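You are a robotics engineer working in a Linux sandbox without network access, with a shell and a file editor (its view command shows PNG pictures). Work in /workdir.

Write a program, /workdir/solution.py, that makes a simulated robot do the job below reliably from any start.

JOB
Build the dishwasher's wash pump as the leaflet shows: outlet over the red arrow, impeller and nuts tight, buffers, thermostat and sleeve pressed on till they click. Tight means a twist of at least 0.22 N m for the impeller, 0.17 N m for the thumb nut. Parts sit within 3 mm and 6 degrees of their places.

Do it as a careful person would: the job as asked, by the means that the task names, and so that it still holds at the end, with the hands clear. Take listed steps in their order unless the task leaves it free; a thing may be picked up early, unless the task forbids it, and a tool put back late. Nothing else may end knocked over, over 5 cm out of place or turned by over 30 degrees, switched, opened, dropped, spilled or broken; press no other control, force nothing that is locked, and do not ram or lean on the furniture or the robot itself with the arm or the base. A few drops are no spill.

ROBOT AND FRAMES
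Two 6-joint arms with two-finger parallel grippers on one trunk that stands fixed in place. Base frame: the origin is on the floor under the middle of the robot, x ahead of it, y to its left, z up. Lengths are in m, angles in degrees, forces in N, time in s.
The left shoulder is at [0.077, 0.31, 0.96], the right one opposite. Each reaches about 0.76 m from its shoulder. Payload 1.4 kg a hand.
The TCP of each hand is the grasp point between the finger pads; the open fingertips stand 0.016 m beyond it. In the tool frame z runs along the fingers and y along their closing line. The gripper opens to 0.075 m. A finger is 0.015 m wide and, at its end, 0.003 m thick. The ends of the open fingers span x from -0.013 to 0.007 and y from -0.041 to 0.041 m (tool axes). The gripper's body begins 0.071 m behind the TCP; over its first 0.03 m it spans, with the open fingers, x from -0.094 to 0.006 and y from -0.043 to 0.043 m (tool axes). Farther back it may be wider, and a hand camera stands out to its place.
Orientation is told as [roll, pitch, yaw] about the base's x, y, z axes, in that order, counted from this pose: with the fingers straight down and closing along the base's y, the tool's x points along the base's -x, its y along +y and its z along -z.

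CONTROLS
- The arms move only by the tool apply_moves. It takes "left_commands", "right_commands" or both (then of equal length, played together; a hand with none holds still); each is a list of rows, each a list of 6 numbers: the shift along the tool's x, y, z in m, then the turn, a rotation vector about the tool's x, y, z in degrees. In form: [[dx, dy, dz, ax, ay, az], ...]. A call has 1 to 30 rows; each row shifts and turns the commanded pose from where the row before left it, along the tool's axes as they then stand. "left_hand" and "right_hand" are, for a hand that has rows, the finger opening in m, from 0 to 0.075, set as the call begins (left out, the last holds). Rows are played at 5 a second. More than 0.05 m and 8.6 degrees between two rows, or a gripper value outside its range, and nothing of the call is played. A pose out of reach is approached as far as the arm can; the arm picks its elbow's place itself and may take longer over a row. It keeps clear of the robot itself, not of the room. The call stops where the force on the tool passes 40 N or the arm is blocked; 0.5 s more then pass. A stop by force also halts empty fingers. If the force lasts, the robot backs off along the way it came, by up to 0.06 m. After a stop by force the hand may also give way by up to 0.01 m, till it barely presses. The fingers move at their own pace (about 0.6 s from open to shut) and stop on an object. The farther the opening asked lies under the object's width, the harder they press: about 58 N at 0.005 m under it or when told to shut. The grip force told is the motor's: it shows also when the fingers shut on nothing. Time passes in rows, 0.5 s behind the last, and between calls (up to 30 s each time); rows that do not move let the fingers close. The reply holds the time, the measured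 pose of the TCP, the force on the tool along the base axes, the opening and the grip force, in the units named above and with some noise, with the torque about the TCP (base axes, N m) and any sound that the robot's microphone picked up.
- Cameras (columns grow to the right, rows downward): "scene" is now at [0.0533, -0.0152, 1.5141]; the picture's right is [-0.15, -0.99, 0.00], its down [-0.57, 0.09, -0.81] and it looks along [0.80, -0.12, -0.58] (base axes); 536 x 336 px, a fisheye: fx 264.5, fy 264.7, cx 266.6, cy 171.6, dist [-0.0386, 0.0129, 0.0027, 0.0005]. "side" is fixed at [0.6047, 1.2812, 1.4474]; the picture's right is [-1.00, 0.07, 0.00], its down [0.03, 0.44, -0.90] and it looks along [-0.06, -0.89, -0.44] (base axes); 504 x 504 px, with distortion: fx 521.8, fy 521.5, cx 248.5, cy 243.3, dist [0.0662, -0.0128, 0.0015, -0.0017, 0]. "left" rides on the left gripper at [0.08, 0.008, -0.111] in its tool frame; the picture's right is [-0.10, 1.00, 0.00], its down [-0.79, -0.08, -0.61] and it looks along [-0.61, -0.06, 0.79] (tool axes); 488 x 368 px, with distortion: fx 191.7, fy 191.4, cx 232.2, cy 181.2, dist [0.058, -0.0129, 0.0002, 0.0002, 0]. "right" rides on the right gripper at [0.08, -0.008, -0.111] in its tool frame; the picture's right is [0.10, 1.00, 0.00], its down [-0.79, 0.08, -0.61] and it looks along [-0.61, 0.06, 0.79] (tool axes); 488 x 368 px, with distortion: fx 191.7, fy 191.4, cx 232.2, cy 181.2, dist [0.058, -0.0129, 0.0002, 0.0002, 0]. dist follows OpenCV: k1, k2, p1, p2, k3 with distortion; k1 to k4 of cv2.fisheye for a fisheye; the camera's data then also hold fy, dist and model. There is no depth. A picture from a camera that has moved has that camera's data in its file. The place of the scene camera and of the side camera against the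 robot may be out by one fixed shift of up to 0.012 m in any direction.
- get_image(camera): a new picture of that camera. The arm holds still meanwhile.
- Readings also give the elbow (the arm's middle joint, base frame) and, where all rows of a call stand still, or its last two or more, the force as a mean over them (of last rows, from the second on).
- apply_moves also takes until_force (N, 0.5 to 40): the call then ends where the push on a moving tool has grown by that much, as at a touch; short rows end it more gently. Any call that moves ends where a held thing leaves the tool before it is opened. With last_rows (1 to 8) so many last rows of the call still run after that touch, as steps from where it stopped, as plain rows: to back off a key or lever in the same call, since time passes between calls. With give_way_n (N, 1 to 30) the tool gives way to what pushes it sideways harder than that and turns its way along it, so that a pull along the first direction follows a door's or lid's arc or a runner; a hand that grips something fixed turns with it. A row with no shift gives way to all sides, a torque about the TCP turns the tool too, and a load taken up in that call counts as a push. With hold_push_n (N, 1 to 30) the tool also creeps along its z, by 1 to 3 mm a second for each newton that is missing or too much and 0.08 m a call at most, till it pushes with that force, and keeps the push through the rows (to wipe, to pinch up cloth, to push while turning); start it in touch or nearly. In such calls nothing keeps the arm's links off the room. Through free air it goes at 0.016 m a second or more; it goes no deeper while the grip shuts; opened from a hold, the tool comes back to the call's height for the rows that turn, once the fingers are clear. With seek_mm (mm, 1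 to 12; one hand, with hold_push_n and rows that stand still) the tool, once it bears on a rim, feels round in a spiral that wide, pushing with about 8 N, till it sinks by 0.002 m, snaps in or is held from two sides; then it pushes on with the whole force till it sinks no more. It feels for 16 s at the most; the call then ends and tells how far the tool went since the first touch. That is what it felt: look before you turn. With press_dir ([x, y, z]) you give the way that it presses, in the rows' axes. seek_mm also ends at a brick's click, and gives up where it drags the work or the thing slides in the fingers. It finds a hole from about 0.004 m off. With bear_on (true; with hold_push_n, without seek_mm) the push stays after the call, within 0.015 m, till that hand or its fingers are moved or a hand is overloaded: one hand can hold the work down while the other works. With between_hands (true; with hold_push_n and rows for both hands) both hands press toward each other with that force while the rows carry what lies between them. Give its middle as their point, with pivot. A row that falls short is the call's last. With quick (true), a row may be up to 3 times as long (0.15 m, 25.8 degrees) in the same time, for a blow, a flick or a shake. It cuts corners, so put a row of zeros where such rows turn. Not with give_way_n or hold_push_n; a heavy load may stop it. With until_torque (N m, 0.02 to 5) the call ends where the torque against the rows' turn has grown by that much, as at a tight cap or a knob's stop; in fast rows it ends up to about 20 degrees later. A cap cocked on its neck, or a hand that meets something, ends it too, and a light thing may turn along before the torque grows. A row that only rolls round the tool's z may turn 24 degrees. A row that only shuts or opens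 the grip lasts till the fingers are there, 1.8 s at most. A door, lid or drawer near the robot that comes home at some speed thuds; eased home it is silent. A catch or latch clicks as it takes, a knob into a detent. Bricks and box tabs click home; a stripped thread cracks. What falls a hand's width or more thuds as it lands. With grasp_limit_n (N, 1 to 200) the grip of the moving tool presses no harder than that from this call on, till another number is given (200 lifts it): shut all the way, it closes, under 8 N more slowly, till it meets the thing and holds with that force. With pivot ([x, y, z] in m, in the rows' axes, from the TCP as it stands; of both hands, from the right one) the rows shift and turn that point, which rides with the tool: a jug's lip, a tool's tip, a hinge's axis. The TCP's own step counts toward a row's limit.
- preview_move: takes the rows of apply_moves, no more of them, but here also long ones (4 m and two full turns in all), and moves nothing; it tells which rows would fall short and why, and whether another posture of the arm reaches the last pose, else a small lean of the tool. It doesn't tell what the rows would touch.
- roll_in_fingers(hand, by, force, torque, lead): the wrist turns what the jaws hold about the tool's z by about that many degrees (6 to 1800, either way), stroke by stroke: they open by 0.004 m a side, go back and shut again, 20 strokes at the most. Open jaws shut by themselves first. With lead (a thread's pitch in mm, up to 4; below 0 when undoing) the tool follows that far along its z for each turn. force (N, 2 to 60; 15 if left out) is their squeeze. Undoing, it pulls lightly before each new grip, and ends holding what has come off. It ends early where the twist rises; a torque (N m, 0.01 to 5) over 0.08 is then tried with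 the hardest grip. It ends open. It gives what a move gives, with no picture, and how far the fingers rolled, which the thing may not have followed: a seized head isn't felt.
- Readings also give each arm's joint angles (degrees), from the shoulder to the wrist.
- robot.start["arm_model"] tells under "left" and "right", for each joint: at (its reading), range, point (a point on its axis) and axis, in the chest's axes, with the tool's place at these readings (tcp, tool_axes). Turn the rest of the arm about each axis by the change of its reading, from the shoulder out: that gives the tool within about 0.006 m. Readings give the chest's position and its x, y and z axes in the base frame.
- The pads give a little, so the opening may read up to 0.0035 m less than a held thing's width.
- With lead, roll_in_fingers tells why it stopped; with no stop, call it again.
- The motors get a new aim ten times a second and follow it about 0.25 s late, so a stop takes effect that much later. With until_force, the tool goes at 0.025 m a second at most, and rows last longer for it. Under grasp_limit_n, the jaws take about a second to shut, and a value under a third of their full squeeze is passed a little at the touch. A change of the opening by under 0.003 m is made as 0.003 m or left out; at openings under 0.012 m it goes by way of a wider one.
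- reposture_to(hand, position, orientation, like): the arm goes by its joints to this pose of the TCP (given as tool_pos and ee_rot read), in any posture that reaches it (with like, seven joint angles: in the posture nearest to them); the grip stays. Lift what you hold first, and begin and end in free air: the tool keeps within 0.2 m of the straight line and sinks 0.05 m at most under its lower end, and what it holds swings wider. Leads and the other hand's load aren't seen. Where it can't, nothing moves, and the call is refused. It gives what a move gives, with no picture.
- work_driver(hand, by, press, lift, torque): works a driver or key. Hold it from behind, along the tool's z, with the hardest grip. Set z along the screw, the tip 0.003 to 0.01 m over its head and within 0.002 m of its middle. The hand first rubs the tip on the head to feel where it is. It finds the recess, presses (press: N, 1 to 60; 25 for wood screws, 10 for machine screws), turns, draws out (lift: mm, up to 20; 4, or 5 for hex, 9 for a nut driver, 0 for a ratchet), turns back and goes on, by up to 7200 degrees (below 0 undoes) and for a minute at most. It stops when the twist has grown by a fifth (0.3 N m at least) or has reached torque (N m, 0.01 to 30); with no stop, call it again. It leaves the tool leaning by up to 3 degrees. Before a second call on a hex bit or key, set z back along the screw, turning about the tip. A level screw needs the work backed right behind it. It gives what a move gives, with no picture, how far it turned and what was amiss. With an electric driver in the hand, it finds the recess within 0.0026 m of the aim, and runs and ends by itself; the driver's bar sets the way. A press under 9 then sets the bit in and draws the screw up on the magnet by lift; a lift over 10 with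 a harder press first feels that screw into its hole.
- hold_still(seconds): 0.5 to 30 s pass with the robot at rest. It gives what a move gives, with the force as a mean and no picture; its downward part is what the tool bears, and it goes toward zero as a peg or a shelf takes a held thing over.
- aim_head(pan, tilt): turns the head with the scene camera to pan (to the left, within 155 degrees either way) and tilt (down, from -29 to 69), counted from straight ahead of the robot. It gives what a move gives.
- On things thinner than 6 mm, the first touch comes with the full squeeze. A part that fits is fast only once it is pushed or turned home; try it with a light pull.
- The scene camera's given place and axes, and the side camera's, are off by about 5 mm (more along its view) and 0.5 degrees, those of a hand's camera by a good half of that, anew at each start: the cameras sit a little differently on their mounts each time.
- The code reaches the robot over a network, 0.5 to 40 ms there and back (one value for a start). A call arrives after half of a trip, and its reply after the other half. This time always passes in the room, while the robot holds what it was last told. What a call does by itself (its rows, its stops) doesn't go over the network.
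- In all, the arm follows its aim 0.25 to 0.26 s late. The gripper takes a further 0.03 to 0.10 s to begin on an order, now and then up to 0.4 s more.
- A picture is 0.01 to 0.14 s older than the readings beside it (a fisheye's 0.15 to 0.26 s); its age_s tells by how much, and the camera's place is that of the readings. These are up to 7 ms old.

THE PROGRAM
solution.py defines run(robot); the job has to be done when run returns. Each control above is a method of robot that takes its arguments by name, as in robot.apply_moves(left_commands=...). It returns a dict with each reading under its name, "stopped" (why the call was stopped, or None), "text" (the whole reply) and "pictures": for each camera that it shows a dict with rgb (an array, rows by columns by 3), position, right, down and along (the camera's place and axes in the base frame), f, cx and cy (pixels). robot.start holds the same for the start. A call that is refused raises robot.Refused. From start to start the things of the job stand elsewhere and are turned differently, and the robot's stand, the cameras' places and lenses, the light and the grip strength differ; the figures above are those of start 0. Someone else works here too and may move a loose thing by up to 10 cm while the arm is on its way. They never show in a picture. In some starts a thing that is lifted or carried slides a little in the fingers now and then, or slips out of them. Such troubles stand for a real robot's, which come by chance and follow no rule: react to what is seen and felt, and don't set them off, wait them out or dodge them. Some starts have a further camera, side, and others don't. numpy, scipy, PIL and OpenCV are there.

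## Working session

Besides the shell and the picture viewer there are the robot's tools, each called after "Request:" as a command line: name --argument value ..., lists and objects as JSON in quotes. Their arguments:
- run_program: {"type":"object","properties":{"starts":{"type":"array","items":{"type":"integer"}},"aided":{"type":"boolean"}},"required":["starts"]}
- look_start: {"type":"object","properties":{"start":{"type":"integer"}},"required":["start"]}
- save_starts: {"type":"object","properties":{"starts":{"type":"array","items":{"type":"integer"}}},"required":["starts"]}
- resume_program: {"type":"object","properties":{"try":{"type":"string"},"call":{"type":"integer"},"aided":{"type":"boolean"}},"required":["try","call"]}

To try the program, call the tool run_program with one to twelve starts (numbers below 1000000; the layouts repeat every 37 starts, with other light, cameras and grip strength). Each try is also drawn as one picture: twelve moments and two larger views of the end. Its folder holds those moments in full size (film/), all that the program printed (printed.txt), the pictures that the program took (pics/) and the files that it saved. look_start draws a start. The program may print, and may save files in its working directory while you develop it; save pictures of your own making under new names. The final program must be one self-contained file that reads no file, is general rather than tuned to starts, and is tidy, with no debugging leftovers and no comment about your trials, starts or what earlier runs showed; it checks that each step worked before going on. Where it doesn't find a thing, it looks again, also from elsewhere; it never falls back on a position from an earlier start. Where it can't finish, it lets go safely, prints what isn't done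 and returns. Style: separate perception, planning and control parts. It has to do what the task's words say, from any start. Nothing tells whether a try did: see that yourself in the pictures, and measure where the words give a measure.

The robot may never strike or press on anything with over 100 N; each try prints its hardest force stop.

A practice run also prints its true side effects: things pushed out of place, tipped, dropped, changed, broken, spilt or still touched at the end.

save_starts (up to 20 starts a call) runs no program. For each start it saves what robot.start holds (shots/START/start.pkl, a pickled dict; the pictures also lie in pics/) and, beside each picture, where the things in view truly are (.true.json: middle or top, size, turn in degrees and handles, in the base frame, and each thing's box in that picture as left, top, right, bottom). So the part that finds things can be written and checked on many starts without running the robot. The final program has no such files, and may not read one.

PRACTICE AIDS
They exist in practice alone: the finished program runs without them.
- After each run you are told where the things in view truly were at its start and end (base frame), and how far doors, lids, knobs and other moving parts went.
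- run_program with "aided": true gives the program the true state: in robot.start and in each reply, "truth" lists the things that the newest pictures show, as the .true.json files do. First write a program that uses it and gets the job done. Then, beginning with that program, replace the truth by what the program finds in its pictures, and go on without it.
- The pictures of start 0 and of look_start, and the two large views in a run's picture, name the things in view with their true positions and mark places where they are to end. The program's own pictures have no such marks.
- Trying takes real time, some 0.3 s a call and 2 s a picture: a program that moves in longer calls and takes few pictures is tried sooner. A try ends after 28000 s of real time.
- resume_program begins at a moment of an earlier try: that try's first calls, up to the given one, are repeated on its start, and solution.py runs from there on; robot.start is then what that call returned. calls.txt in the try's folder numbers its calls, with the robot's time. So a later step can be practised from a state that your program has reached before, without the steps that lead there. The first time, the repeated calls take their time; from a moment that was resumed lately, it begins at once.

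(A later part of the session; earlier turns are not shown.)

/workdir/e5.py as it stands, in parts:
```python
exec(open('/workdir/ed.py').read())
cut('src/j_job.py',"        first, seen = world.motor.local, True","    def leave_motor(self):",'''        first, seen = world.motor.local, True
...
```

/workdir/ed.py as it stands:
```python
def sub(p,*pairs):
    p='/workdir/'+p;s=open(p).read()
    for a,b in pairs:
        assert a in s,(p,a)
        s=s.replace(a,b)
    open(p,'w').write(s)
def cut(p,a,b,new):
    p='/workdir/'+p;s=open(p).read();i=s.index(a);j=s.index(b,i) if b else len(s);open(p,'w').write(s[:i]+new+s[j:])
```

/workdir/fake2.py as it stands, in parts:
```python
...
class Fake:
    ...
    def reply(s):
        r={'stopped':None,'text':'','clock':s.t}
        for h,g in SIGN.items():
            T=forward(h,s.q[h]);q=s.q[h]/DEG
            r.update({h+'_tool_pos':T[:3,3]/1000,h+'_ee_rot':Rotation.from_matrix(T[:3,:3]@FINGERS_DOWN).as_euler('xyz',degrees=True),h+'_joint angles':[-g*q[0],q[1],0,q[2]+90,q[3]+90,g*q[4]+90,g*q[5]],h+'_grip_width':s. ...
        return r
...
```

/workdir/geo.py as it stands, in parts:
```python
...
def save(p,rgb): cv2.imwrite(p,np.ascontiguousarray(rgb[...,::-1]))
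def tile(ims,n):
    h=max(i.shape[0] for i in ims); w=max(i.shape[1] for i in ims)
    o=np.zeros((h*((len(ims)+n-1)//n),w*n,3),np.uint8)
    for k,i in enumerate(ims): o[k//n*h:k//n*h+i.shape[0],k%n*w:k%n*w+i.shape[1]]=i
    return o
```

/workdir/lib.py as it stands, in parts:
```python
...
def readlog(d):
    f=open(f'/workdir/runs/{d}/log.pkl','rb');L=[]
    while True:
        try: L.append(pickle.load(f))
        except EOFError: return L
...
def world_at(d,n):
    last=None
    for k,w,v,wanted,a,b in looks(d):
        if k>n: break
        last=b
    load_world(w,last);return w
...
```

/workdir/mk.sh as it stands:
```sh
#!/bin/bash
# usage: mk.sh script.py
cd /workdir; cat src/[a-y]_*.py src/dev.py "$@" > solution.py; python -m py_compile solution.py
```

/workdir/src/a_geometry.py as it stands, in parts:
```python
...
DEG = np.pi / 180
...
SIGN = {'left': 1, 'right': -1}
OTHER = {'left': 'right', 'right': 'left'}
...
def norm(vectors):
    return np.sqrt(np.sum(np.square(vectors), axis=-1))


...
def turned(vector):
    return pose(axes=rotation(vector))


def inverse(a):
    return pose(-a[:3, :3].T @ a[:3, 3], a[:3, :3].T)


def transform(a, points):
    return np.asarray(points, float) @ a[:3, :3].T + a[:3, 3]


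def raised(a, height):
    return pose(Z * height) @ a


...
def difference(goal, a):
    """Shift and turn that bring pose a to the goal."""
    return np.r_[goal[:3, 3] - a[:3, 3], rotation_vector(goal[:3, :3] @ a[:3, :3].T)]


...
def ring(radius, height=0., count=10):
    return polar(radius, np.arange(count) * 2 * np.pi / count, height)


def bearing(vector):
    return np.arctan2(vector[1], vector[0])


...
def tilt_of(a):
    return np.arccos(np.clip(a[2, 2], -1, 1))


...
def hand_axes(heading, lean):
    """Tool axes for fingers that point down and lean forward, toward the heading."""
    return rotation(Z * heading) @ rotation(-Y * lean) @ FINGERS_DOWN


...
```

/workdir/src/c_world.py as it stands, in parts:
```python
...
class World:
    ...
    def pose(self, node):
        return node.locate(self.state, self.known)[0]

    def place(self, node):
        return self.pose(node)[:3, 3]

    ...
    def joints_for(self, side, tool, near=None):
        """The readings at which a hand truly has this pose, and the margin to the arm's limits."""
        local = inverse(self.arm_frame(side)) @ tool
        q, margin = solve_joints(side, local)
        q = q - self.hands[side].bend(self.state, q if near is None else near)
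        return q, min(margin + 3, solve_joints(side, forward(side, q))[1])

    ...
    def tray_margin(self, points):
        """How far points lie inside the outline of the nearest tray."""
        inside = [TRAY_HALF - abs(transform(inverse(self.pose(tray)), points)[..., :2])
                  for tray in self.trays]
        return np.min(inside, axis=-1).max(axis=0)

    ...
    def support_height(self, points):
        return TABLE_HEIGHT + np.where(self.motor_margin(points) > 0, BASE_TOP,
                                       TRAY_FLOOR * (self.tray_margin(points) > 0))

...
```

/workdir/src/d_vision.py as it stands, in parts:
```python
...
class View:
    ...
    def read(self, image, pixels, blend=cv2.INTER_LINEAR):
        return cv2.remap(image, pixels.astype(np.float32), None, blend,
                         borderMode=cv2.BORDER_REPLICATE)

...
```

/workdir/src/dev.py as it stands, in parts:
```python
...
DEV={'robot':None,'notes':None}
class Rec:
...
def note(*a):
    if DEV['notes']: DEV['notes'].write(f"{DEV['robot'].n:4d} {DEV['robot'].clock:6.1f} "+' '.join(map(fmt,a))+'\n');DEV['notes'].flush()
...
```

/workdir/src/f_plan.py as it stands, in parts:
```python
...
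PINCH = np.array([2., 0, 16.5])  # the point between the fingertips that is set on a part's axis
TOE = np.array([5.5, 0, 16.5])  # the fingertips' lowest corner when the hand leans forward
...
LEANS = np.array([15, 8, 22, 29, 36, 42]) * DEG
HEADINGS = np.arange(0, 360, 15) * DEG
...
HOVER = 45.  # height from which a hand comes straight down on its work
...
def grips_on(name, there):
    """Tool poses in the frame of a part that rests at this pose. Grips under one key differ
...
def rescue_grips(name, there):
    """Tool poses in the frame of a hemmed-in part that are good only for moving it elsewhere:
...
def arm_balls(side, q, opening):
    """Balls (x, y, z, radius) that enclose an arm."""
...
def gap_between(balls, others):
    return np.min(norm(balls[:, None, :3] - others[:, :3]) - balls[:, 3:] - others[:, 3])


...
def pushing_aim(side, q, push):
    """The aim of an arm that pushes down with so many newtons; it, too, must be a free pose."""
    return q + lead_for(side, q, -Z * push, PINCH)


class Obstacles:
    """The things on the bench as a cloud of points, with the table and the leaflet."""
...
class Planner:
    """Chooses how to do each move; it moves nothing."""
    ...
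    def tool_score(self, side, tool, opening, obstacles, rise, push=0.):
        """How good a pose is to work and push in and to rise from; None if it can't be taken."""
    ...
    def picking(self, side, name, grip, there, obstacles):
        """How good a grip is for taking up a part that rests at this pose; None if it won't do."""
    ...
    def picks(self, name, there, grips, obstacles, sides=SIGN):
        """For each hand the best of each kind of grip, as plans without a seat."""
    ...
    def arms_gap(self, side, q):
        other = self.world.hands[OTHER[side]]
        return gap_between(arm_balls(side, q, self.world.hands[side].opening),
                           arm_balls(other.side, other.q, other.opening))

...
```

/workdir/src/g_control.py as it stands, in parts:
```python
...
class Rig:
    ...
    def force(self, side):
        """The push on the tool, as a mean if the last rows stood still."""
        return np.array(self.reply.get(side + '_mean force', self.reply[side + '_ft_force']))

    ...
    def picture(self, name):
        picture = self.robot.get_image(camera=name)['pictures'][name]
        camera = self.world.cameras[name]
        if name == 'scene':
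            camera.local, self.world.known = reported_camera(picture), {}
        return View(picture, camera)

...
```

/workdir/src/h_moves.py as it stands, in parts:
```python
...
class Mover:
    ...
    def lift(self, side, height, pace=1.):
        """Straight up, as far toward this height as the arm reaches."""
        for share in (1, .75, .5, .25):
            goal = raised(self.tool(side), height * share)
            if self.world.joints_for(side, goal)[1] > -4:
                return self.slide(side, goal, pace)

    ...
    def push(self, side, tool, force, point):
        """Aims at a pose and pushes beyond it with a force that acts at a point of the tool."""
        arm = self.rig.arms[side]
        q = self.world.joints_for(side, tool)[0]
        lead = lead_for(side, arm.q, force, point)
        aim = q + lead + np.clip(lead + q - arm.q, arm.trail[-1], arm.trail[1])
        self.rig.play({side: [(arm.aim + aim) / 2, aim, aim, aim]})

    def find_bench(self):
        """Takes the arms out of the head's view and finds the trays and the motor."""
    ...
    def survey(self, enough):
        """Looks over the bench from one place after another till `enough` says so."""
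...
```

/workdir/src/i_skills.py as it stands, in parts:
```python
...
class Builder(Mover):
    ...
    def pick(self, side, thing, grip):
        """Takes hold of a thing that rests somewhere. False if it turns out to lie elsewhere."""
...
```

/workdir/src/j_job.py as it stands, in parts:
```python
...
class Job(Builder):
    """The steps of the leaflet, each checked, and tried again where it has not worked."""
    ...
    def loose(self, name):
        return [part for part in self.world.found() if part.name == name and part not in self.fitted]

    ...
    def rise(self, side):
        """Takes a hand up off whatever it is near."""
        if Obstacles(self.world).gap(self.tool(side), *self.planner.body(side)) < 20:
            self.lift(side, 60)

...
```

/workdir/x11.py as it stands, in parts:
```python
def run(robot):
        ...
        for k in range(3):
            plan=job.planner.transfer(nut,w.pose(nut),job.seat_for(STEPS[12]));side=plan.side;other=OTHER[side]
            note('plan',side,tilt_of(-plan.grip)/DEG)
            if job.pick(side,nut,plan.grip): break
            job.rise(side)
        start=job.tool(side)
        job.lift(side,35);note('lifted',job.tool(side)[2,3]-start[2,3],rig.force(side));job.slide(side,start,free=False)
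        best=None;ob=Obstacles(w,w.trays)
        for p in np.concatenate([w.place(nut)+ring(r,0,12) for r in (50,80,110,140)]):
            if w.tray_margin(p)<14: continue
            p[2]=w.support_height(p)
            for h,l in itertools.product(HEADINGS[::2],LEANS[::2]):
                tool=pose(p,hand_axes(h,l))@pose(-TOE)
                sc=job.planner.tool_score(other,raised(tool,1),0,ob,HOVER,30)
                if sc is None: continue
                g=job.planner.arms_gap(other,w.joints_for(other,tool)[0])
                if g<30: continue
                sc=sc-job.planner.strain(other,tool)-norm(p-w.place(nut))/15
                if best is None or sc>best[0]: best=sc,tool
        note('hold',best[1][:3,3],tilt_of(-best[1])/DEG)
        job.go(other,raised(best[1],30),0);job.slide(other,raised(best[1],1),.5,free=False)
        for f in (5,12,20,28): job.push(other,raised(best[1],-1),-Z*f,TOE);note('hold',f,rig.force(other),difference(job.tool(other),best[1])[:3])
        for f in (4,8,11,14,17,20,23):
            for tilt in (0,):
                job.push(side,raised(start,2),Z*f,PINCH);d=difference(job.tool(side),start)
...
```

```bash
cd /workdir; grep -v "creep\|look\|survey" runs/019_start22/notes.txt | cut -c1-220; grep -v "creep\|look\|survey\|steer" runs/019_start57/notes.txt | cut -c1-200
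```

```text
   6    6.8 motor 0.61
   9   11.9 turns thermostat [0.63 0.47] [ 0.02 -0.02]
   9   11.9 turns housing [ 0.34 -0.06 -0.19] [ 0.07 -0.02 -0.05]
  12   22.5 motor at [524.09 107.58 739.99] -0.00
  24   35.7 at grip motor [ 0.23 -1.48  2.33] [-1.08 -0.9   0.02]
  25   37.0 gripped motor 7.80 49.30
  34   48.9 dragged 58.19 61.78 14.92
  38   52.7 motor at [474.44  93.07 740.  ] 4.29
  48   63.0 at grip motor [-0.39  0.21  0.24] [ 1.39 -0.66 -1.71]
  49   64.3 gripped motor 7.60 49.00
  56   73.6 dragged 37.01 36.03 14.77
  60   77.4 motor at [445.85  85.12 740.  ] 5.49
  62   79.8 refit thermostat 0.32 0.43 [ 3.25 -4.38  0.    0.02  0.02 -5.71]
  62   79.8 refit nut 0.36 0.50 [ 0.1  -1.15  0.   -0.01  0.03 -0.  ]
  65   83.3 at grip motor [ 0.25  0.5  -0.42] [0.15 0.27 0.31]
  66   84.7 gripped motor 7.60 51.30
  73   93.9 dragged 42.60 42.48 13.86
  77   97.7 motor at [409.73  78.35 740.  ] 9.58
  77   97.7 motor now [409.73  78.35 740.  ]
  77   97.7 nut [ 354.6 -152.8  747.9] 0.83
  77   97.7 plan left 36.00
  79  102.0 refit thermostat 0.35 0.60 [-0.46  4.08  0.02 -0.01  0.   -0.62]
  79  102.0 refit nut 0.32 0.44 [ 0.63 -1.13 -0.01 -0.01 -0.02  0.  ]
  79  102.0 lost nut 0.27
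  81  103.8 refit nut 0.41 0.50 [ 0.39  0.28  0.01 -0.04  0.02 -0.  ]
  88  110.0 at grip nut [ 2.31 -2.26  1.09] [0.86 0.08 1.22]
  89  111.1 gripped nut 23.80 58.40
  90  112.3 lifted 20.86 [ 2.1 -2.4 -6.4]
  91  113.2 hold [ 421.39 -271.82  761.36] 15.00
  94  119.8 hold 5 [-0.48 -0.82  8.35] [-1.41 -1.21  1.74]
  95  121.1 hold 12 [ 0.4  -1.27 16.34] [-2.48 -0.62  0.5 ]
  96  122.5 hold 20 [-0.26 -0.81 23.32] [-3.87 -1.08 -0.86]
  97  123.8 hold 28 [ 0.8  -0.45 30.42] [-7.81 -1.83 -6.09]
  98  125.1 pull 4 [-1.42  2.24 -4.61] [-0.65  3.7   6.54] [ 0.97 -0.16 -0.8 ] 23.90 [ 0.64 -0.3  32.38] [-7.81 -1.83 -6.01]
 100  126.1 cut None [('left hand out of reach, approached as far as the arm can', 'row 2 (row 2: the arm would meet the other arm; short by 0.004 m and 1.0 degrees)')]
 101  127.2 Traceback (most recent call last):
  File "solution.py", line 3183, in run
    job.push(side,raised(start,2),Z*f,PINCH);d=difference(job.tool(side),start)
    ~~~~~~~~^^^^^^^^^^^^^^^^^^^^^^^^^^^^^^^^
  File "solution.py", line 2227, in push
    self.rig.play({side: [(arm.aim + aim) / 2, aim, aim, aim]})
    ~~~~~~~~~~~~~^^^^^^^^^^^^^^^^^^^^^^^^^^^^^^^^^^^^^^^^^^^^^^
  File "solution.py", line 2044, in play
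    raise Crowded('a move fell short')
<run_path>.Crowded: a move fell short

 101  127.2 END 217.07 22.75
   6    6.0 motor 0.67
   9   11.0 turns thermostat [0.59 0.41] [ 0.03 -0.03]
   9   11.0 turns housing [ 0.32 -0.01 -0.19] [ 0.06 -0.01 -0.05]
  12   21.7 refit clamp ring 0.28 0.72 [ 1.6  -1.38 -0.04 -0.04  0.01  0.  ]
  18   27.6 refit capacitor 0.41 0.50 [-1.3  -0.67 -0.    0.04 -0.08 -0.  ]
  18   27.6 motor at [580.66  58.21 740.01] 0.00
  24   38.2 at grip motor [ 0.28  0.91 -0.81] [-0.27  0.16  1.24]
  25   39.3 gripped motor 7.80 50.30
  34   51.4 dragged 60.58 61.18 14.53
  38   55.6 motor at [529.97  48.02 740.  ] 6.29
  48   65.1 at grip motor [-3.41  2.32 -5.07] [ 0.33  1.04 -0.2 ]
  48   65.1 TROUBLE the fingers do not get to the motor
  53   73.3 motor at [530.12  47.63 740.  ] 6.23
  61   84.2 at grip motor [-0.57  0.62  0.79] [-0.16  0.25  3.12]
  62   85.3 gripped motor 7.60 49.80
  68   93.4 dragged 32.75 35.50 13.14
  72   97.2 refit nut 0.38 0.51 [ 1.67  2.08 -0.01 -0.03  0.01  0.  ]
  72   97.2 motor at [504.63  37.27 740.  ] 3.57
  80  105.9 at grip motor [ 1.17 -0.41  0.33] [-0.48 -0.62 -0.11]
  81  107.1 gripped motor 7.60 50.00
  90  119.1 dragged 46.89 44.22 15.77
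  94  123.4 motor at [466.92  28.44 740.  ] 7.52
  94  123.4 motor now [466.92  28.44 740.  ]
  94  123.4 nut [ 398.41 -242.22  739.75] -15.88
  96  127.5 rests thermostat [(np.float64(0.57), 90, -41), (np.float64(0.5), 1, 69), (np.float64(0.43), 90, 139)]
  98  133.0 rests thermostat [(np.float64(1.1), 90, -41), (np.float64(0.76), 89, 141), (np.float64(0.76), 0, 9)]
  98  133.0 examined thermostat [[   0.76   -0.65   -0.  ]
 [ 501.14 -188.12  751.17]] 
  98  133.0 rescue right 8.13 14.00
 100  135.8 turns thermostat [0.57 0.38] [ 0.14 -0.14]
 102  137.1 turns thermostat [0.52 0.35] [ 0.24 -0.24]
 108  142.5 at grip thermostat [0.14 0.85 0.88] [0.82 0.04 2.37]
 109  144.4 gripped thermostat 26.30 11.00
 109  144.4 True
 113  148.2 refit buffer 0.40 0.49 [-0.76 -0.67  0.02 -0.02 -0.08  0.  ]
 113  148.2 refit nut 0.28 0.47 [-0.95 -1.69 -0.01  0.06 -0.02 -0.  ]
 122  156.2 turns thermostat [0.61 0.37] [ 0.35 -0.35]
 124  159.0 rests thermostat [(np.float64(0.58), 90, -86), (np.float64(0.5), 90, 94), (np.float64(0.12), 0, 0)]
 126  163.3 rests thermostat [(np.float64(1.13), 90, -86), (np.float64(0.81), 90, 95), (np.float64(0.24), 0, 0)]
 126  163.3 examined thermostat [[   0.06   -1.      0.  ]
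 [ 452.19 -265.9   751.09]] 
 126  163.3 now True
```

```bash
cd /workdir; export OMP_NUM_THREADS=1 OPENBLAS_NUM_THREADS=1; awk '$1>=38 && $1<=49' runs/019_start57/notes.txt | cut -c1-220;  awk '$1>=79 && $1<=89' runs/019_start22/notes.txt | cut -c1-220; python - <<'E'
from lib import *
L=readlog('019_start57')
for n in range(40,49):
    name,kw,r=L[n]
    if name!='get_image': print(n,name,list(kw)[0],r['left_tool_pos'],r['left_ft_force'],r['left_joint angles'])
E
python - <<'E'
exec(open('/workdir/ed.py').read())
sub('x11.py',("if g<30: continue","if min(g,job.planner.arms_gap(other,pushing_aim(other,w.joints_for(other,tool)[0],30)))<70: continue"),("(50,80,110,140)","(80,110,140,170,200)"))
E
./mk.sh x11.py
```

```text
  38   55.6 look left {motor:0.66}
  38   55.6 motor at [529.97  48.02 740.  ] 6.29
  40   57.9 look left {motor:0.64}
  42   59.1 look left {motor:0.66}
  43   60.2 creep [-0.16  0.25 -1.68] dq [ 0.    0.18  0.    0.    0.   -0.15] miss [ 0.03 -0.07  0.09 -0.04  0.22  0.04] [0.32 0.95 0.2 ]
  45   62.7 creep [-1.1  -2.28 -0.19] dq [-0.25  0.    0.    0.    0.    0.36] miss [ 0.    0.24  0.04 -0.07  0.1  -0.1 ] [-0.34  0.74 -2.03]
  46   63.4 creep [ 0.35 -0.75  3.48] dq [ 0.   -0.47  0.12  0.    0.    0.53] miss [-0.01  0.28  0.04 -0.35 -0.01 -0.01] [ 0.43 -0.31 -2.38]
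  47   64.2 creep [-0.13  0.12  4.76] dq [ 0.   -0.79  0.43  0.    0.   -0.13] miss [-0.03 -0.28  0.45 -0.16  0.   -0.15] [-1.    0.4   0.24]
  48   65.1 creep [ 1.89 -0.5  -2.36] dq [ 0.    0.66 -0.67  0.    0.   -0.54] miss [-0.04 -0.04 -0.65  0.18 -0.05 -0.07] [ 2.35 -1.94  3.58]
  48   65.1 at grip motor [-3.41  2.32 -5.07] [ 0.33  1.04 -0.2 ]
  48   65.1 TROUBLE the fingers do not get to the motor
  79  102.0 refit thermostat 0.35 0.60 [-0.46  4.08  0.02 -0.01  0.   -0.62]
  79  102.0 refit nut 0.32 0.44 [ 0.63 -1.13 -0.01 -0.01 -0.02  0.  ]
  79  102.0 lost nut 0.27
  79  102.0 look left {nut:0.27}
  81  103.8 refit nut 0.41 0.50 [ 0.39  0.28  0.01 -0.04  0.02 -0.  ]
  81  103.8 look left {nut:0.28}
  82  104.9 creep [ 0.21  2.52 -1.48] dq [ 0.   -0.07  0.37  0.    0.   -1.95] miss [-0.08 -0.26  0.24 -1.   -0.17  0.15] [ 0.76 -3.68  2.75]
  83  105.8 creep [-0.65  3.77 -2.85] dq [0.   0.   0.55 0.   0.65 0.63] miss [ 0.12 -0.25  0.35 -0.26 -0.25 -0.05] [0.17 0.4  0.46]
  85  107.6 creep [-0.87  1.67 -1.75] dq [ 0.    0.    0.3   0.    0.   -0.26] miss [ 0.02  0.   -0.32 -0.   -0.02  0.16] [ 1.15 -1.67  1.86]
  86  108.6 creep [-1.95  2.84 -3.16] dq [0.   0.   0.54 0.   0.   0.  ] miss [-0.11  0.   -0.2  -0.4   0.22 -0.04] [ 1.43 -2.53  1.87]
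  87  109.3 creep [-0.63  3.5  -0.6 ] dq [0.   0.   0.   0.77 0.45 0.  ] miss [ 0.09 -0.04  0.   -0.16  0.05 -0.05] [ 1.39 -0.13 -0.25]
  88  110.0 creep [-2.54 -1.02  0.14] dq [ 0.    0.    0.    0.12 -1.02 -0.74] miss [ 0.    0.    0.06  0.36 -0.11  0.4 ] [-1.61  1.21 -1.13]
  88  110.0 at grip nut [ 2.31 -2.26  1.09] [0.86 0.08 1.22]
  89  111.1 gripped nut 23.80 58.40
41 apply_moves left_commands [0.5196, 0.0441, 0.8926] [0.4, -0.3, 0.7] [29.4, 48.2, 0.0, 56.8, 51.1, 92.5, 5.4]
43 apply_moves left_commands [0.5198, 0.0452, 0.8911] [1.9, -1.8, 1.0] [29.4, 48.3, 0.0, 56.9, 51.1, 92.7, 5.3]
44 apply_moves left_commands [0.5203, 0.0422, 0.8231] [2.4, -1.5, 0.3] [29.7, 51.6, 0.0, 66.7, 38.0, 93.0, 5.7]
45 apply_moves left_commands [0.5189, 0.0406, 0.8209] [1.2, -0.3, 0.3] [30.0, 51.8, 0.0, 66.7, 37.9, 93.1, 6.0]
46 apply_moves left_commands [0.5196, 0.0396, 0.822] [5.3, -3.2, -1.1] [30.0, 51.6, 0.0, 66.9, 37.6, 93.1, 6.5]
47 apply_moves left_commands [0.5183, 0.0403, 0.827] [6.7, -4.1, -0.5] [30.0, 50.6, 0.0, 67.8, 37.4, 93.1, 6.2]
48 apply_moves left_commands [0.5223, 0.0379, 0.8283] [1.8, 0.4, 0.6] [30.1, 51.2, 0.0, 66.5, 37.6, 93.0, 5.6]
```

Request:
run_program --starts '[22]'

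```text
start 22: the program ran to its end; ended at 120 s after 97 calls; force stops 0; side effects: wp nut2 is still touched; picture: runs/020_start22/film.png
truly, at the start (base frame, m): wash motor middle [0.523, 0.108, 0.804], turned -91.0 degrees; slinger ring middle [0.355, 0.584, 0.745], turned 17.0 degrees; seal plate middle [0.598, 0.465, 0.751], turned -90.0 degrees; seal seat middle [0.395, 0.45, 0.75], turned -90.0 degrees; spring seal middle [0.373, 0.398, 0.751], turned -99.0 degrees; housing gasket middle [0.608, 0.338, 0.754], turned -90.0 degrees; heater tube middle [0.473, 0.48, 0.758], turned -90.0 degrees; guide ring middle [0.488, 0.375, 0.754], turned -90.0 degrees; pump housing middle [0.598, -0.128, 0.781], turned -90.0 degrees; clamp ring middle [0.538, -0.255, 0.75], turned -90.0 degrees; motor capacitor middle [0.468, -0.082, 0.774], turned -90.0 degrees; impeller middle [0.408, 0.33, 0.752], turned -90.0 degrees; thumb nut middle [0.395, -0.1, 0.751], turned -90.0 degrees; thumb nut middle [0.395, -0.16, 0.751], turned -90.0 degrees; thumb nut middle [0.355, -0.152, 0.753], turned -91.0 degrees; thermostat middle [0.52, -0.149, 0.751], turned -179.0 degrees
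truly, at the end (base frame, m): wash motor middle [0.411, 0.08, 0.804], turned -82.0 degrees; slinger ring middle [0.355, 0.584, 0.745], turned 17.0 degrees; seal plate middle [0.598, 0.465, 0.751], turned -90.0 degrees; seal seat middle [0.395, 0.45, 0.75], turned -90.0 degrees; spring seal middle [0.373, 0.398, 0.751], turned -99.0 degrees; housing gasket middle [0.608, 0.338, 0.754], turned -90.0 degrees; heater tube middle [0.473, 0.48, 0.758], turned -90.0 degrees; guide ring middle [0.488, 0.375, 0.754], turned -90.0 degrees; pump housing middle [0.591, -0.127, 0.787], turned -91.0 degrees; clamp ring middle [0.529, -0.251, 0.752], turned -91.0 degrees; motor capacitor middle [0.463, -0.077, 0.782], turned -91.0 degrees; impeller middle [0.408, 0.33, 0.752], turned -90.0 degrees; thumb nut middle [0.389, -0.093, 0.758], turned -91.0 degrees; thumb nut middle [0.388, -0.153, 0.756], turned -91.0 degrees; thumb nut middle [0.348, -0.145, 0.759], turned -93.0 degrees; thermostat middle [0.535, -0.145, 0.756], turned 12.0 degrees
```

```bash
cd /workdir; grep -v "creep\|look\|survey" runs/020_start22/notes.txt | cut -c1-220 | tail -18
```

```text
  82  103.8 motor at [411.92  76.59 740.  ] 10.11
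  82  103.8 motor now [411.92  76.59 740.  ]
  82  103.8 nut [ 354.52 -152.93  747.87] 0.75
  82  103.8 plan left 36.00
  84  108.0 refit nut 0.32 0.43 [-1.25 -0.05  0.01 -0.09  0.97  0.21]
  84  108.0 refit thermostat 0.28 0.56 [ 4.3  -1.33  0.04  0.01  0.02 -6.67]
  84  108.0 refit nut 0.32 0.44 [ 0.63 -0.84 -0.   -0.02 -0.03  0.  ]
  92  114.8 at grip nut [0.12 0.01 0.37] [-0.21  0.5   0.38]
  93  115.9 gripped nut 23.90 58.20
  94  117.1 astray left [-0.15 -3.25 -0.88  1.88  0.35  0.09]
  96  118.7 lifted 13.78 [ 2.3 -1.5 -6.9]
  97  120.0 Traceback (most recent call last):
  File "solution.py", line 3178, in run
    note('hold',best[1][:3,3],tilt_of(-best[1])/DEG)
                ~~~~^^^
TypeError: 'NoneType' object is not subscriptable

  97  120.0 END 219.36 23.25
```

```bash
cd /workdir; export OMP_NUM_THREADS=1 OPENBLAS_NUM_THREADS=1; cat > an13.py <<'E'
from lib import *
w=world_at('020_start22',83);P=Planner(w)
nut=min([t for t in w.parts if t.name=='nut' and t.parent],key=lambda t:abs(w.tray_margin(w.place(t))));there=w.pose(nut)
ob=Obstacles(w,[nut]);picks=[]
for (kind,g),s in itertools.product(list(grips_on('nut',there))+list(rescue_grips('nut',there)),SIGN):
    sc=P.picking(s,'nut',g,there,ob)
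    if sc is not None: picks.append((sc,s,there@g))
print(len(picks),[sum(p[1]==s for p in picks) for s in SIGN])
ob=Obstacles(w,w.trays);holds={s:[] for s in SIGN}
for p in np.concatenate([w.place(nut)+ring(r,0,12) for r in (80,120,160,200)]):
    if w.tray_margin(p)<14: continue
    p[2]=w.support_height(p)
    for s,h,l in itertools.product(SIGN,HEADINGS[::2],LEANS[::2]):
        tool=pose(p,hand_axes(h,l))@pose(-TOE)
        if P.tool_score(s,raised(tool,1),0,ob,HOVER,30) is not None:
            q=w.joints_for(s,tool)[0];holds[s].append((p,h,l,np.r_[arm_balls(s,q,0),arm_balls(s,pushing_aim(s,q,30),0)]))
print({s:len(v) for s,v in holds.items()})
R=[]
for sc,s,tool in picks:
    q=w.joints_for(s,tool)[0];B=np.r_[arm_balls(s,q,24),arm_balls(s,pushing_aim(s,q,-20),24)]
    for p,h,l,b in holds[OTHER[s]]: R.append((gap_between(B,b),sc,s,bearing(tool[:3,1])/DEG-90,tilt_of(-tool)/DEG,p,h/DEG,l/DEG,norm(p-w.place(nut))))
for s in SIGN:
  for d in (90,130,170,210):
    for r in sorted([r for r in R if r[2]==s and r[-1]<d],key=lambda r:-r[0])[:2]: print(*map(fmt,r))
E
python an13.py
```

```text
317 [50, 267]
{'left': 19, 'right': 187}
-27.39 6.86 left -90.54 29.22 [ 394.52 -222.22  744.  ] 90.00 36.00 80.09
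-27.60 6.79 left -90.54 29.22 [ 394.52 -222.22  744.  ] 90.00 36.00 80.09
5.25 7.38 left -75.84 30.94 [ 414.52 -256.86  744.  ] 90.00 36.00 120.06
4.14 7.38 left -75.84 30.94 [ 414.52 -256.86  744.  ] 90.00 36.00 120.06
9.76 6.86 left -90.54 29.22 [ 493.09 -232.93  744.  ] 90.00 36.00 160.05
9.49 6.79 left -90.54 29.22 [ 493.09 -232.93  744.  ] 90.00 36.00 160.05
18.71 6.86 left -90.54 29.22 [ 527.73 -252.93  744.  ] 60.00 36.00 200.04
18.52 6.79 left -90.54 29.22 [ 527.73 -252.93  744.  ] 60.00 36.00 200.04
1.36 3.78 right -45.86 36.50 [394.52 -83.65 744.  ] 30.00 15.00 80.09
-3.27 6.72 right -75.84 26.45 [394.52 -83.65 744.  ] 30.00 15.00 80.09
1.36 3.78 right -45.86 36.50 [394.52 -83.65 744.  ] 30.00 15.00 80.09
-3.27 6.72 right -75.84 26.45 [394.52 -83.65 744.  ] 30.00 15.00 80.09
1.36 3.78 right -45.86 36.50 [394.52 -83.65 744.  ] 30.00 15.00 80.09
-3.27 6.72 right -75.84 26.45 [394.52 -83.65 744.  ] 30.00 15.00 80.09
1.36 3.78 right -45.86 36.50 [394.52 -83.65 744.  ] 30.00 15.00 80.09
-3.27 6.72 right -75.84 26.45 [394.52 -83.65 744.  ] 30.00 15.00 80.09
```

```bash
cd /workdir; export OMP_NUM_THREADS=1 OPENBLAS_NUM_THREADS=1; cat > x11.py <<'E'

def run(robot):
    robot=Rec(robot);job=Job(robot);w=DEV['world']=job.world;rig=job.rig
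    try:
        job.find_bench();job.survey(lambda:len(job.loose('nut'))==3)
        nut=min([t for t in w.parts if t.name=='nut' and t.parent],key=lambda t:abs(w.tray_margin(w.place(t))))
        for k in range(3):
            plan=max(job.planner.picks('nut',w.pose(nut),grips_on('nut',w.pose(nut)),Obstacles(w,[nut])),key=lambda p:p.score);side=plan.side
            note('plan',side,tilt_of(-plan.grip)/DEG,(w.pose(nut)@plan.grip)[:3,1])
            if job.pick(side,nut,plan.grip): break
            job.rise(side)
        start=job.tool(side);c=pose(transform(w.pose(nut),Z*5))
        def state(tag):
            note(tag,rig.force(side),rig.reply[side+'_torque'],difference(job.tool(side),start)/np.repeat([1,DEG],3),w.hands[side].opening)
        for name,axis,ang in (('twist',Z,20),('rockx',X,14),('rocky',Y,14),('twist',Z,40),('rockx',X,25),('rocky',Y,25)):
            for k in range(4):
                T=raised(c@turned(axis*ang*DEG*(-1)**k)@inverse(c)@start,3)
                if w.joints_for(side,T)[1]<0: note('limit');continue
                job.push(side,T,Z*4,PINCH);state(name)
            job.push(side,raised(start,3),Z*4,PINCH);state('end '+name);rig.picture(side)
        job.lift(side,25);state('lifted');rig.picture(side)
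    except Exception: note(traceback.format_exc())
    note('END',time.time()-robot.t,time.process_time())
E
./mk.sh x11.py
```

```text
(no output)
```

Request:
run_program --starts '[22]'

```text
start 22: the program ran to its end; ended at 36 s after 21 calls; force stops 0; side effects: none; picture: runs/021_start22/film.png
truly, at the start (base frame, m): wash motor middle [0.523, 0.108, 0.804], turned -91.0 degrees; slinger ring middle [0.355, 0.584, 0.745], turned 17.0 degrees; seal plate middle [0.598, 0.465, 0.751], turned -90.0 degrees; seal seat middle [0.395, 0.45, 0.75], turned -90.0 degrees; spring seal middle [0.373, 0.398, 0.751], turned -99.0 degrees; housing gasket middle [0.608, 0.338, 0.754], turned -90.0 degrees; heater tube middle [0.473, 0.48, 0.758], turned -90.0 degrees; guide ring middle [0.488, 0.375, 0.754], turned -90.0 degrees; pump housing middle [0.598, -0.128, 0.781], turned -90.0 degrees; clamp ring middle [0.538, -0.255, 0.75], turned -90.0 degrees; motor capacitor middle [0.468, -0.082, 0.774], turned -90.0 degrees; impeller middle [0.408, 0.33, 0.752], turned -90.0 degrees; thumb nut middle [0.395, -0.1, 0.751], turned -90.0 degrees; thumb nut middle [0.395, -0.16, 0.751], turned -90.0 degrees; thumb nut middle [0.355, -0.152, 0.753], turned -91.0 degrees; thermostat middle [0.52, -0.149, 0.751], turned -179.0 degrees
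truly, at the end (base frame, m): wash motor middle [0.523, 0.108, 0.804], turned -91.0 degrees; slinger ring middle [0.355, 0.584, 0.745], turned 17.0 degrees; seal plate middle [0.598, 0.465, 0.751], turned -90.0 degrees; seal seat middle [0.395, 0.45, 0.75], turned -90.0 degrees; spring seal middle [0.373, 0.398, 0.751], turned -99.0 degrees; housing gasket middle [0.608, 0.338, 0.754], turned -90.0 degrees; heater tube middle [0.473, 0.48, 0.758], turned -90.0 degrees; guide ring middle [0.488, 0.375, 0.754], turned -90.0 degrees; pump housing middle [0.597, -0.129, 0.781], turned -89.0 degrees; clamp ring middle [0.541, -0.258, 0.75], turned -89.0 degrees; motor capacitor middle [0.466, -0.086, 0.774], turned -89.0 degrees; impeller middle [0.408, 0.33, 0.752], turned -90.0 degrees; thumb nut middle [0.394, -0.106, 0.751], turned -89.0 degrees; thumb nut middle [0.396, -0.166, 0.751], turned -89.0 degrees; thumb nut middle [0.354, -0.161, 0.753], turned -90.0 degrees; thermostat middle [0.526, -0.151, 0.751], turned 2.0 degrees
```

```bash
cd /workdir; grep -v "creep\|look\|survey" runs/021_start22/notes.txt | cut -c1-220 | tail -42; python - <<'E'
from lib import *
L=readlog('021_start22');ims=[]
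for n,(name,kw,r) in enumerate(L):
    if name=='get_image': ims.append(cv2.resize(np.ascontiguousarray(r['pictures'][kw['camera']]['rgb'][::-1,::-1][120:320,130:390]),None,fx=1.5,fy=1.5))
save('v/a.png',tile(ims[-8:],4))
E
```

```text
   6    6.8 motor 0.61
   9   11.9 turns thermostat [0.62 0.41] [ 0.03 -0.03]
   9   11.9 turns housing [ 0.35 -0.08 -0.18] [ 0.07 -0.02 -0.05]
   9   11.9 plan right 8.00 [-0.96  0.27 -0.01]
  11   25.3 refit nut 0.53 0.63 [-1.08 -0.1  -0.02 -0.09  1.78  0.35]
  17   30.1 at grip nut [ 0.76 -0.13  0.4 ] [-1.01  0.35  2.4 ]
  18   31.3 gripped nut 23.20 57.90
  19   33.0 twist [-4.76 -1.76 -2.67] [-0.09, -0.3, -0.41] [ 1.47 -3.97  4.42 -1.12  0.56 17.36] 23.80
  20   34.9 cut stopped in row 8 (right hand): the held thing left the tool; the commanded pose is now the measured one []
  21   35.6 Traceback (most recent call last):
  File "solution.py", line 3164, in run
    job.push(side,T,Z*4,PINCH);state(name)
    ~~~~~~~~^^^^^^^^^^^^^^^^^^
  File "solution.py", line 2227, in push
    self.rig.play({side: [(arm.aim + aim) / 2, aim, aim, aim]})
    ~~~~~~~~~~~~~^^^^^^^^^^^^^^^^^^^^^^^^^^^^^^^^^^^^^^^^^^^^^^
  File "solution.py", line 2045, in play
    raise (Slipped if 'left the tool' in reply['stopped'] else Trouble)(reply['stopped'])
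<run_path>.Slipped: stopped in row 8 (right hand): the held thing left the tool; the commanded pose is now the measured one

  21   35.6 END 62.25 12.93
```

View /workdir/v/a.png

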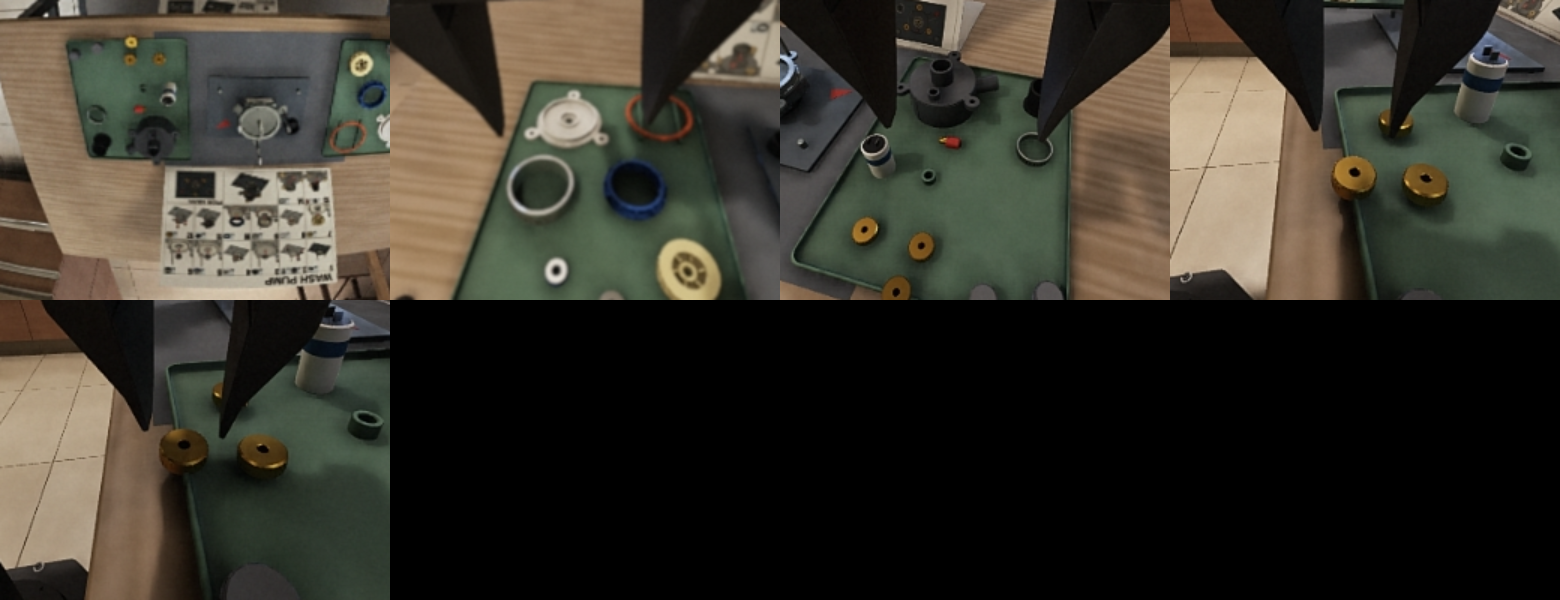

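```bash
cd /workdir; export OMP_NUM_THREADS=1 OPENBLAS_NUM_THREADS=1; python - <<'E'
exec(open('/workdir/ed.py').read())
sub('x11.py',("(('twist',Z,20),('rockx',X,14),('rocky',Y,14),('twist',Z,40),('rockx',X,25),('rocky',Y,25))","(('rocky',Y,12),('rockx',X,8),('rocky',Y,25),('rockx',X,16))"),
("job.push(side,T,Z*4,PINCH);state(name)","job.push(side,T,Z*3,PINCH);state(name)"))
E
./mk.sh x11.py
```

```text
(no output)
```

Request:
run_program --starts '[22]'

```text
start 22: the program ran to its end; ended at 64 s after 44 calls; force stops 0; side effects: wp nut2 is still touched; picture: runs/022_start22/film.png
truly, at the start (base frame, m): wash motor middle [0.523, 0.108, 0.804], turned -91.0 degrees; slinger ring middle [0.355, 0.584, 0.745], turned 17.0 degrees; seal plate middle [0.598, 0.465, 0.751], turned -90.0 degrees; seal seat middle [0.395, 0.45, 0.75], turned -90.0 degrees; spring seal middle [0.373, 0.398, 0.751], turned -99.0 degrees; housing gasket middle [0.608, 0.338, 0.754], turned -90.0 degrees; heater tube middle [0.473, 0.48, 0.758], turned -90.0 degrees; guide ring middle [0.488, 0.375, 0.754], turned -90.0 degrees; pump housing middle [0.598, -0.128, 0.781], turned -90.0 degrees; clamp ring middle [0.538, -0.255, 0.75], turned -90.0 degrees; motor capacitor middle [0.468, -0.082, 0.774], turned -90.0 degrees; impeller middle [0.408, 0.33, 0.752], turned -90.0 degrees; thumb nut middle [0.395, -0.1, 0.751], turned -90.0 degrees; thumb nut middle [0.395, -0.16, 0.751], turned -90.0 degrees; thumb nut middle [0.355, -0.152, 0.753], turned -91.0 degrees; thermostat middle [0.52, -0.149, 0.751], turned -179.0 degrees
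truly, at the end (base frame, m): wash motor middle [0.523, 0.108, 0.804], turned -91.0 degrees; slinger ring middle [0.355, 0.584, 0.745], turned 17.0 degrees; seal plate middle [0.598, 0.465, 0.751], turned -90.0 degrees; seal seat middle [0.395, 0.45, 0.75], turned -90.0 degrees; spring seal middle [0.373, 0.398, 0.751], turned -99.0 degrees; housing gasket middle [0.608, 0.338, 0.754], turned -90.0 degrees; heater tube middle [0.473, 0.48, 0.758], turned -90.0 degrees; guide ring middle [0.488, 0.375, 0.754], turned -90.0 degrees; pump housing middle [0.592, -0.132, 0.786], turned -89.0 degrees; clamp ring middle [0.532, -0.259, 0.759], turned -89.0 degrees; motor capacitor middle [0.46, -0.087, 0.787], turned -90.0 degrees; impeller middle [0.408, 0.33, 0.752], turned -90.0 degrees; thumb nut middle [0.386, -0.106, 0.769], turned -89.0 degrees; thumb nut middle [0.387, -0.166, 0.769], turned -89.0 degrees; thumb nut middle [0.346, -0.159, 0.776], turned -90.0 degrees; thermostat middle [0.535, -0.153, 0.759], turned 177.0 degrees
```

```bash
cd /workdir; grep -v "creep\|look\|survey" runs/022_start22/notes.txt | cut -c1-220 | tail -32; python - <<'E'
from lib import *
L=readlog('022_start22');ims=[]
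for n,(name,kw,r) in enumerate(L):
    if name=='get_image': ims.append(cv2.resize(np.ascontiguousarray(r['pictures'][kw['camera']]['rgb'][::-1,::-1][120:320,130:390]),None,fx=1.5,fy=1.5))
save('v/a.png',tile(ims[4:],4))
E
```

```text
   6    6.8 motor 0.63
   9   11.9 turns thermostat [0.66 0.48] [ 0.03 -0.03]
   9   11.9 turns housing [ 0.31 -0.05 -0.2 ] [ 0.06 -0.02 -0.05]
   9   11.9 plan right 8.00 [-0.96  0.27 -0.03]
  17   29.9 at grip nut [ 0.9  -0.18 -0.47] [ 0.16 -0.15  1.28]
  18   31.0 gripped nut 23.40 58.20
  19   32.3 rocky [-6.76 -0.28 -0.86] [-0.16, -0.65, 0.06] [ 3.44 -0.6   5.34 -1.45 10.92  0.71] 23.40
  20   34.1 rocky [ 5.21  0.39 -4.6 ] [0.06, 0.46, 0.1] [ -4.45   0.37   3.21   0.62 -11.24  -0.66] 23.90
  21   35.8 rocky [-5.24 -0.57 -2.44] [-0.07, -0.17, -0.01] [-0.44 -0.83  3.89 -1.19 11.99  0.13] 23.50
  22   37.5 rocky [ 4.74 -0.06 -2.72] [0.1, 0.52, 0.12] [ -6.68  -0.45   3.97   0.93 -10.31  -0.38] 23.90
  23   38.8 end rocky [-4.36 -1.3  -1.49] [-0.03, -0.01, -0.03] [-4.25 -0.78  5.1  -0.73  0.21 -0.29] 23.40
  25   40.2 rockx [ 2.24  1.36 -0.69] [-0.12, 0.06, 0.07] [-4.41 -2.64  4.83  7.78  1.05  0.06] 23.20
  26   41.5 rockx [-2.67 -2.81 -1.26] [0.05, 0.31, 0.06] [-4.58  2.12  5.31 -6.91  1.45 -0.39] 23.20
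  27   42.8 rockx [ 2.23  1.41 -1.42] [-0.05, 0.09, -0.01] [-4.12 -2.57  5.47  7.08  0.8   0.13] 23.20
  28   44.1 rockx [-2.65 -2.51 -2.23] [0.14, 0.27, 0.0] [-4.68  1.89  5.74 -6.83  1.79 -0.34] 23.20
  29   45.5 end rockx [ 2.7   2.16 -2.27] [-0.06, 0.24, -0.01] [-4.32 -0.36  5.96 -0.99  0.64  0.19] 23.20
  31   47.2 rocky [-5.79 -0.35 -2.58] [-0.04, 0.09, 0.0] [ 1.89 -0.51  4.51 -0.54 25.97  0.38] 24.20
  32   49.4 rocky [ 4.44  0.8  -5.68] [0.03, 0.11, 0.01] [-10.42  -1.31   0.47   0.22 -23.64  -0.92] 23.70
  33   51.5 rocky [-4.83 -0.99 -1.29] [-0.14, -0.03, -0.27] [ 3.26  2.41  3.46  0.01 25.51  0.59] 23.90
  34   53.6 rocky [ 3.89  0.61 -3.05] [0.03, 0.19, 0.07] [-10.85   2.66   2.43   1.04 -23.97   0.09] 23.70
  35   55.3 end rocky [-4.49 -0.04 -3.56] [0.02, 0.1, 0.05] [-4.02  2.13  4.35  0.01  0.29  0.26] 23.40
  37   56.7 rockx [ 3.55  2.35 -5.  ] [-0.03, 0.22, 0.02] [-3.85 -2.61  1.95 15.85  1.12 -0.04] 23.00
  38   58.4 rockx [-2.16 -3.17 -4.16] [0.14, 0.05, 0.06] [ -6.45   7.45   1.03 -14.24   2.08  -1.14] 23.10
  39   60.1 rockx [ 3.7   2.36 -5.22] [-0.02, 0.19, 0.12] [-5.5  -2.62  2.53 15.44  0.79  0.29] 23.00
  40   61.9 rockx [-3.27 -3.45 -3.17] [0.1, 0.05, 0.02] [ -7.06   5.57   3.62 -14.48   2.25  -0.37] 23.00
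  41   63.2 end rockx [ 2.46  2.52 -5.51] [0.02, 0.02, 0.01] [-6.29  0.17  3.34 -1.05  1.15  0.47] 23.00
  43   64.2 lifted [-0.1  0.4 -7.2] [0.07, 0.08, 0.02] [-6.06 -1.82 23.29 -0.98  1.34  0.75] 23.00
  44   64.2 END 153.91 12.89
```

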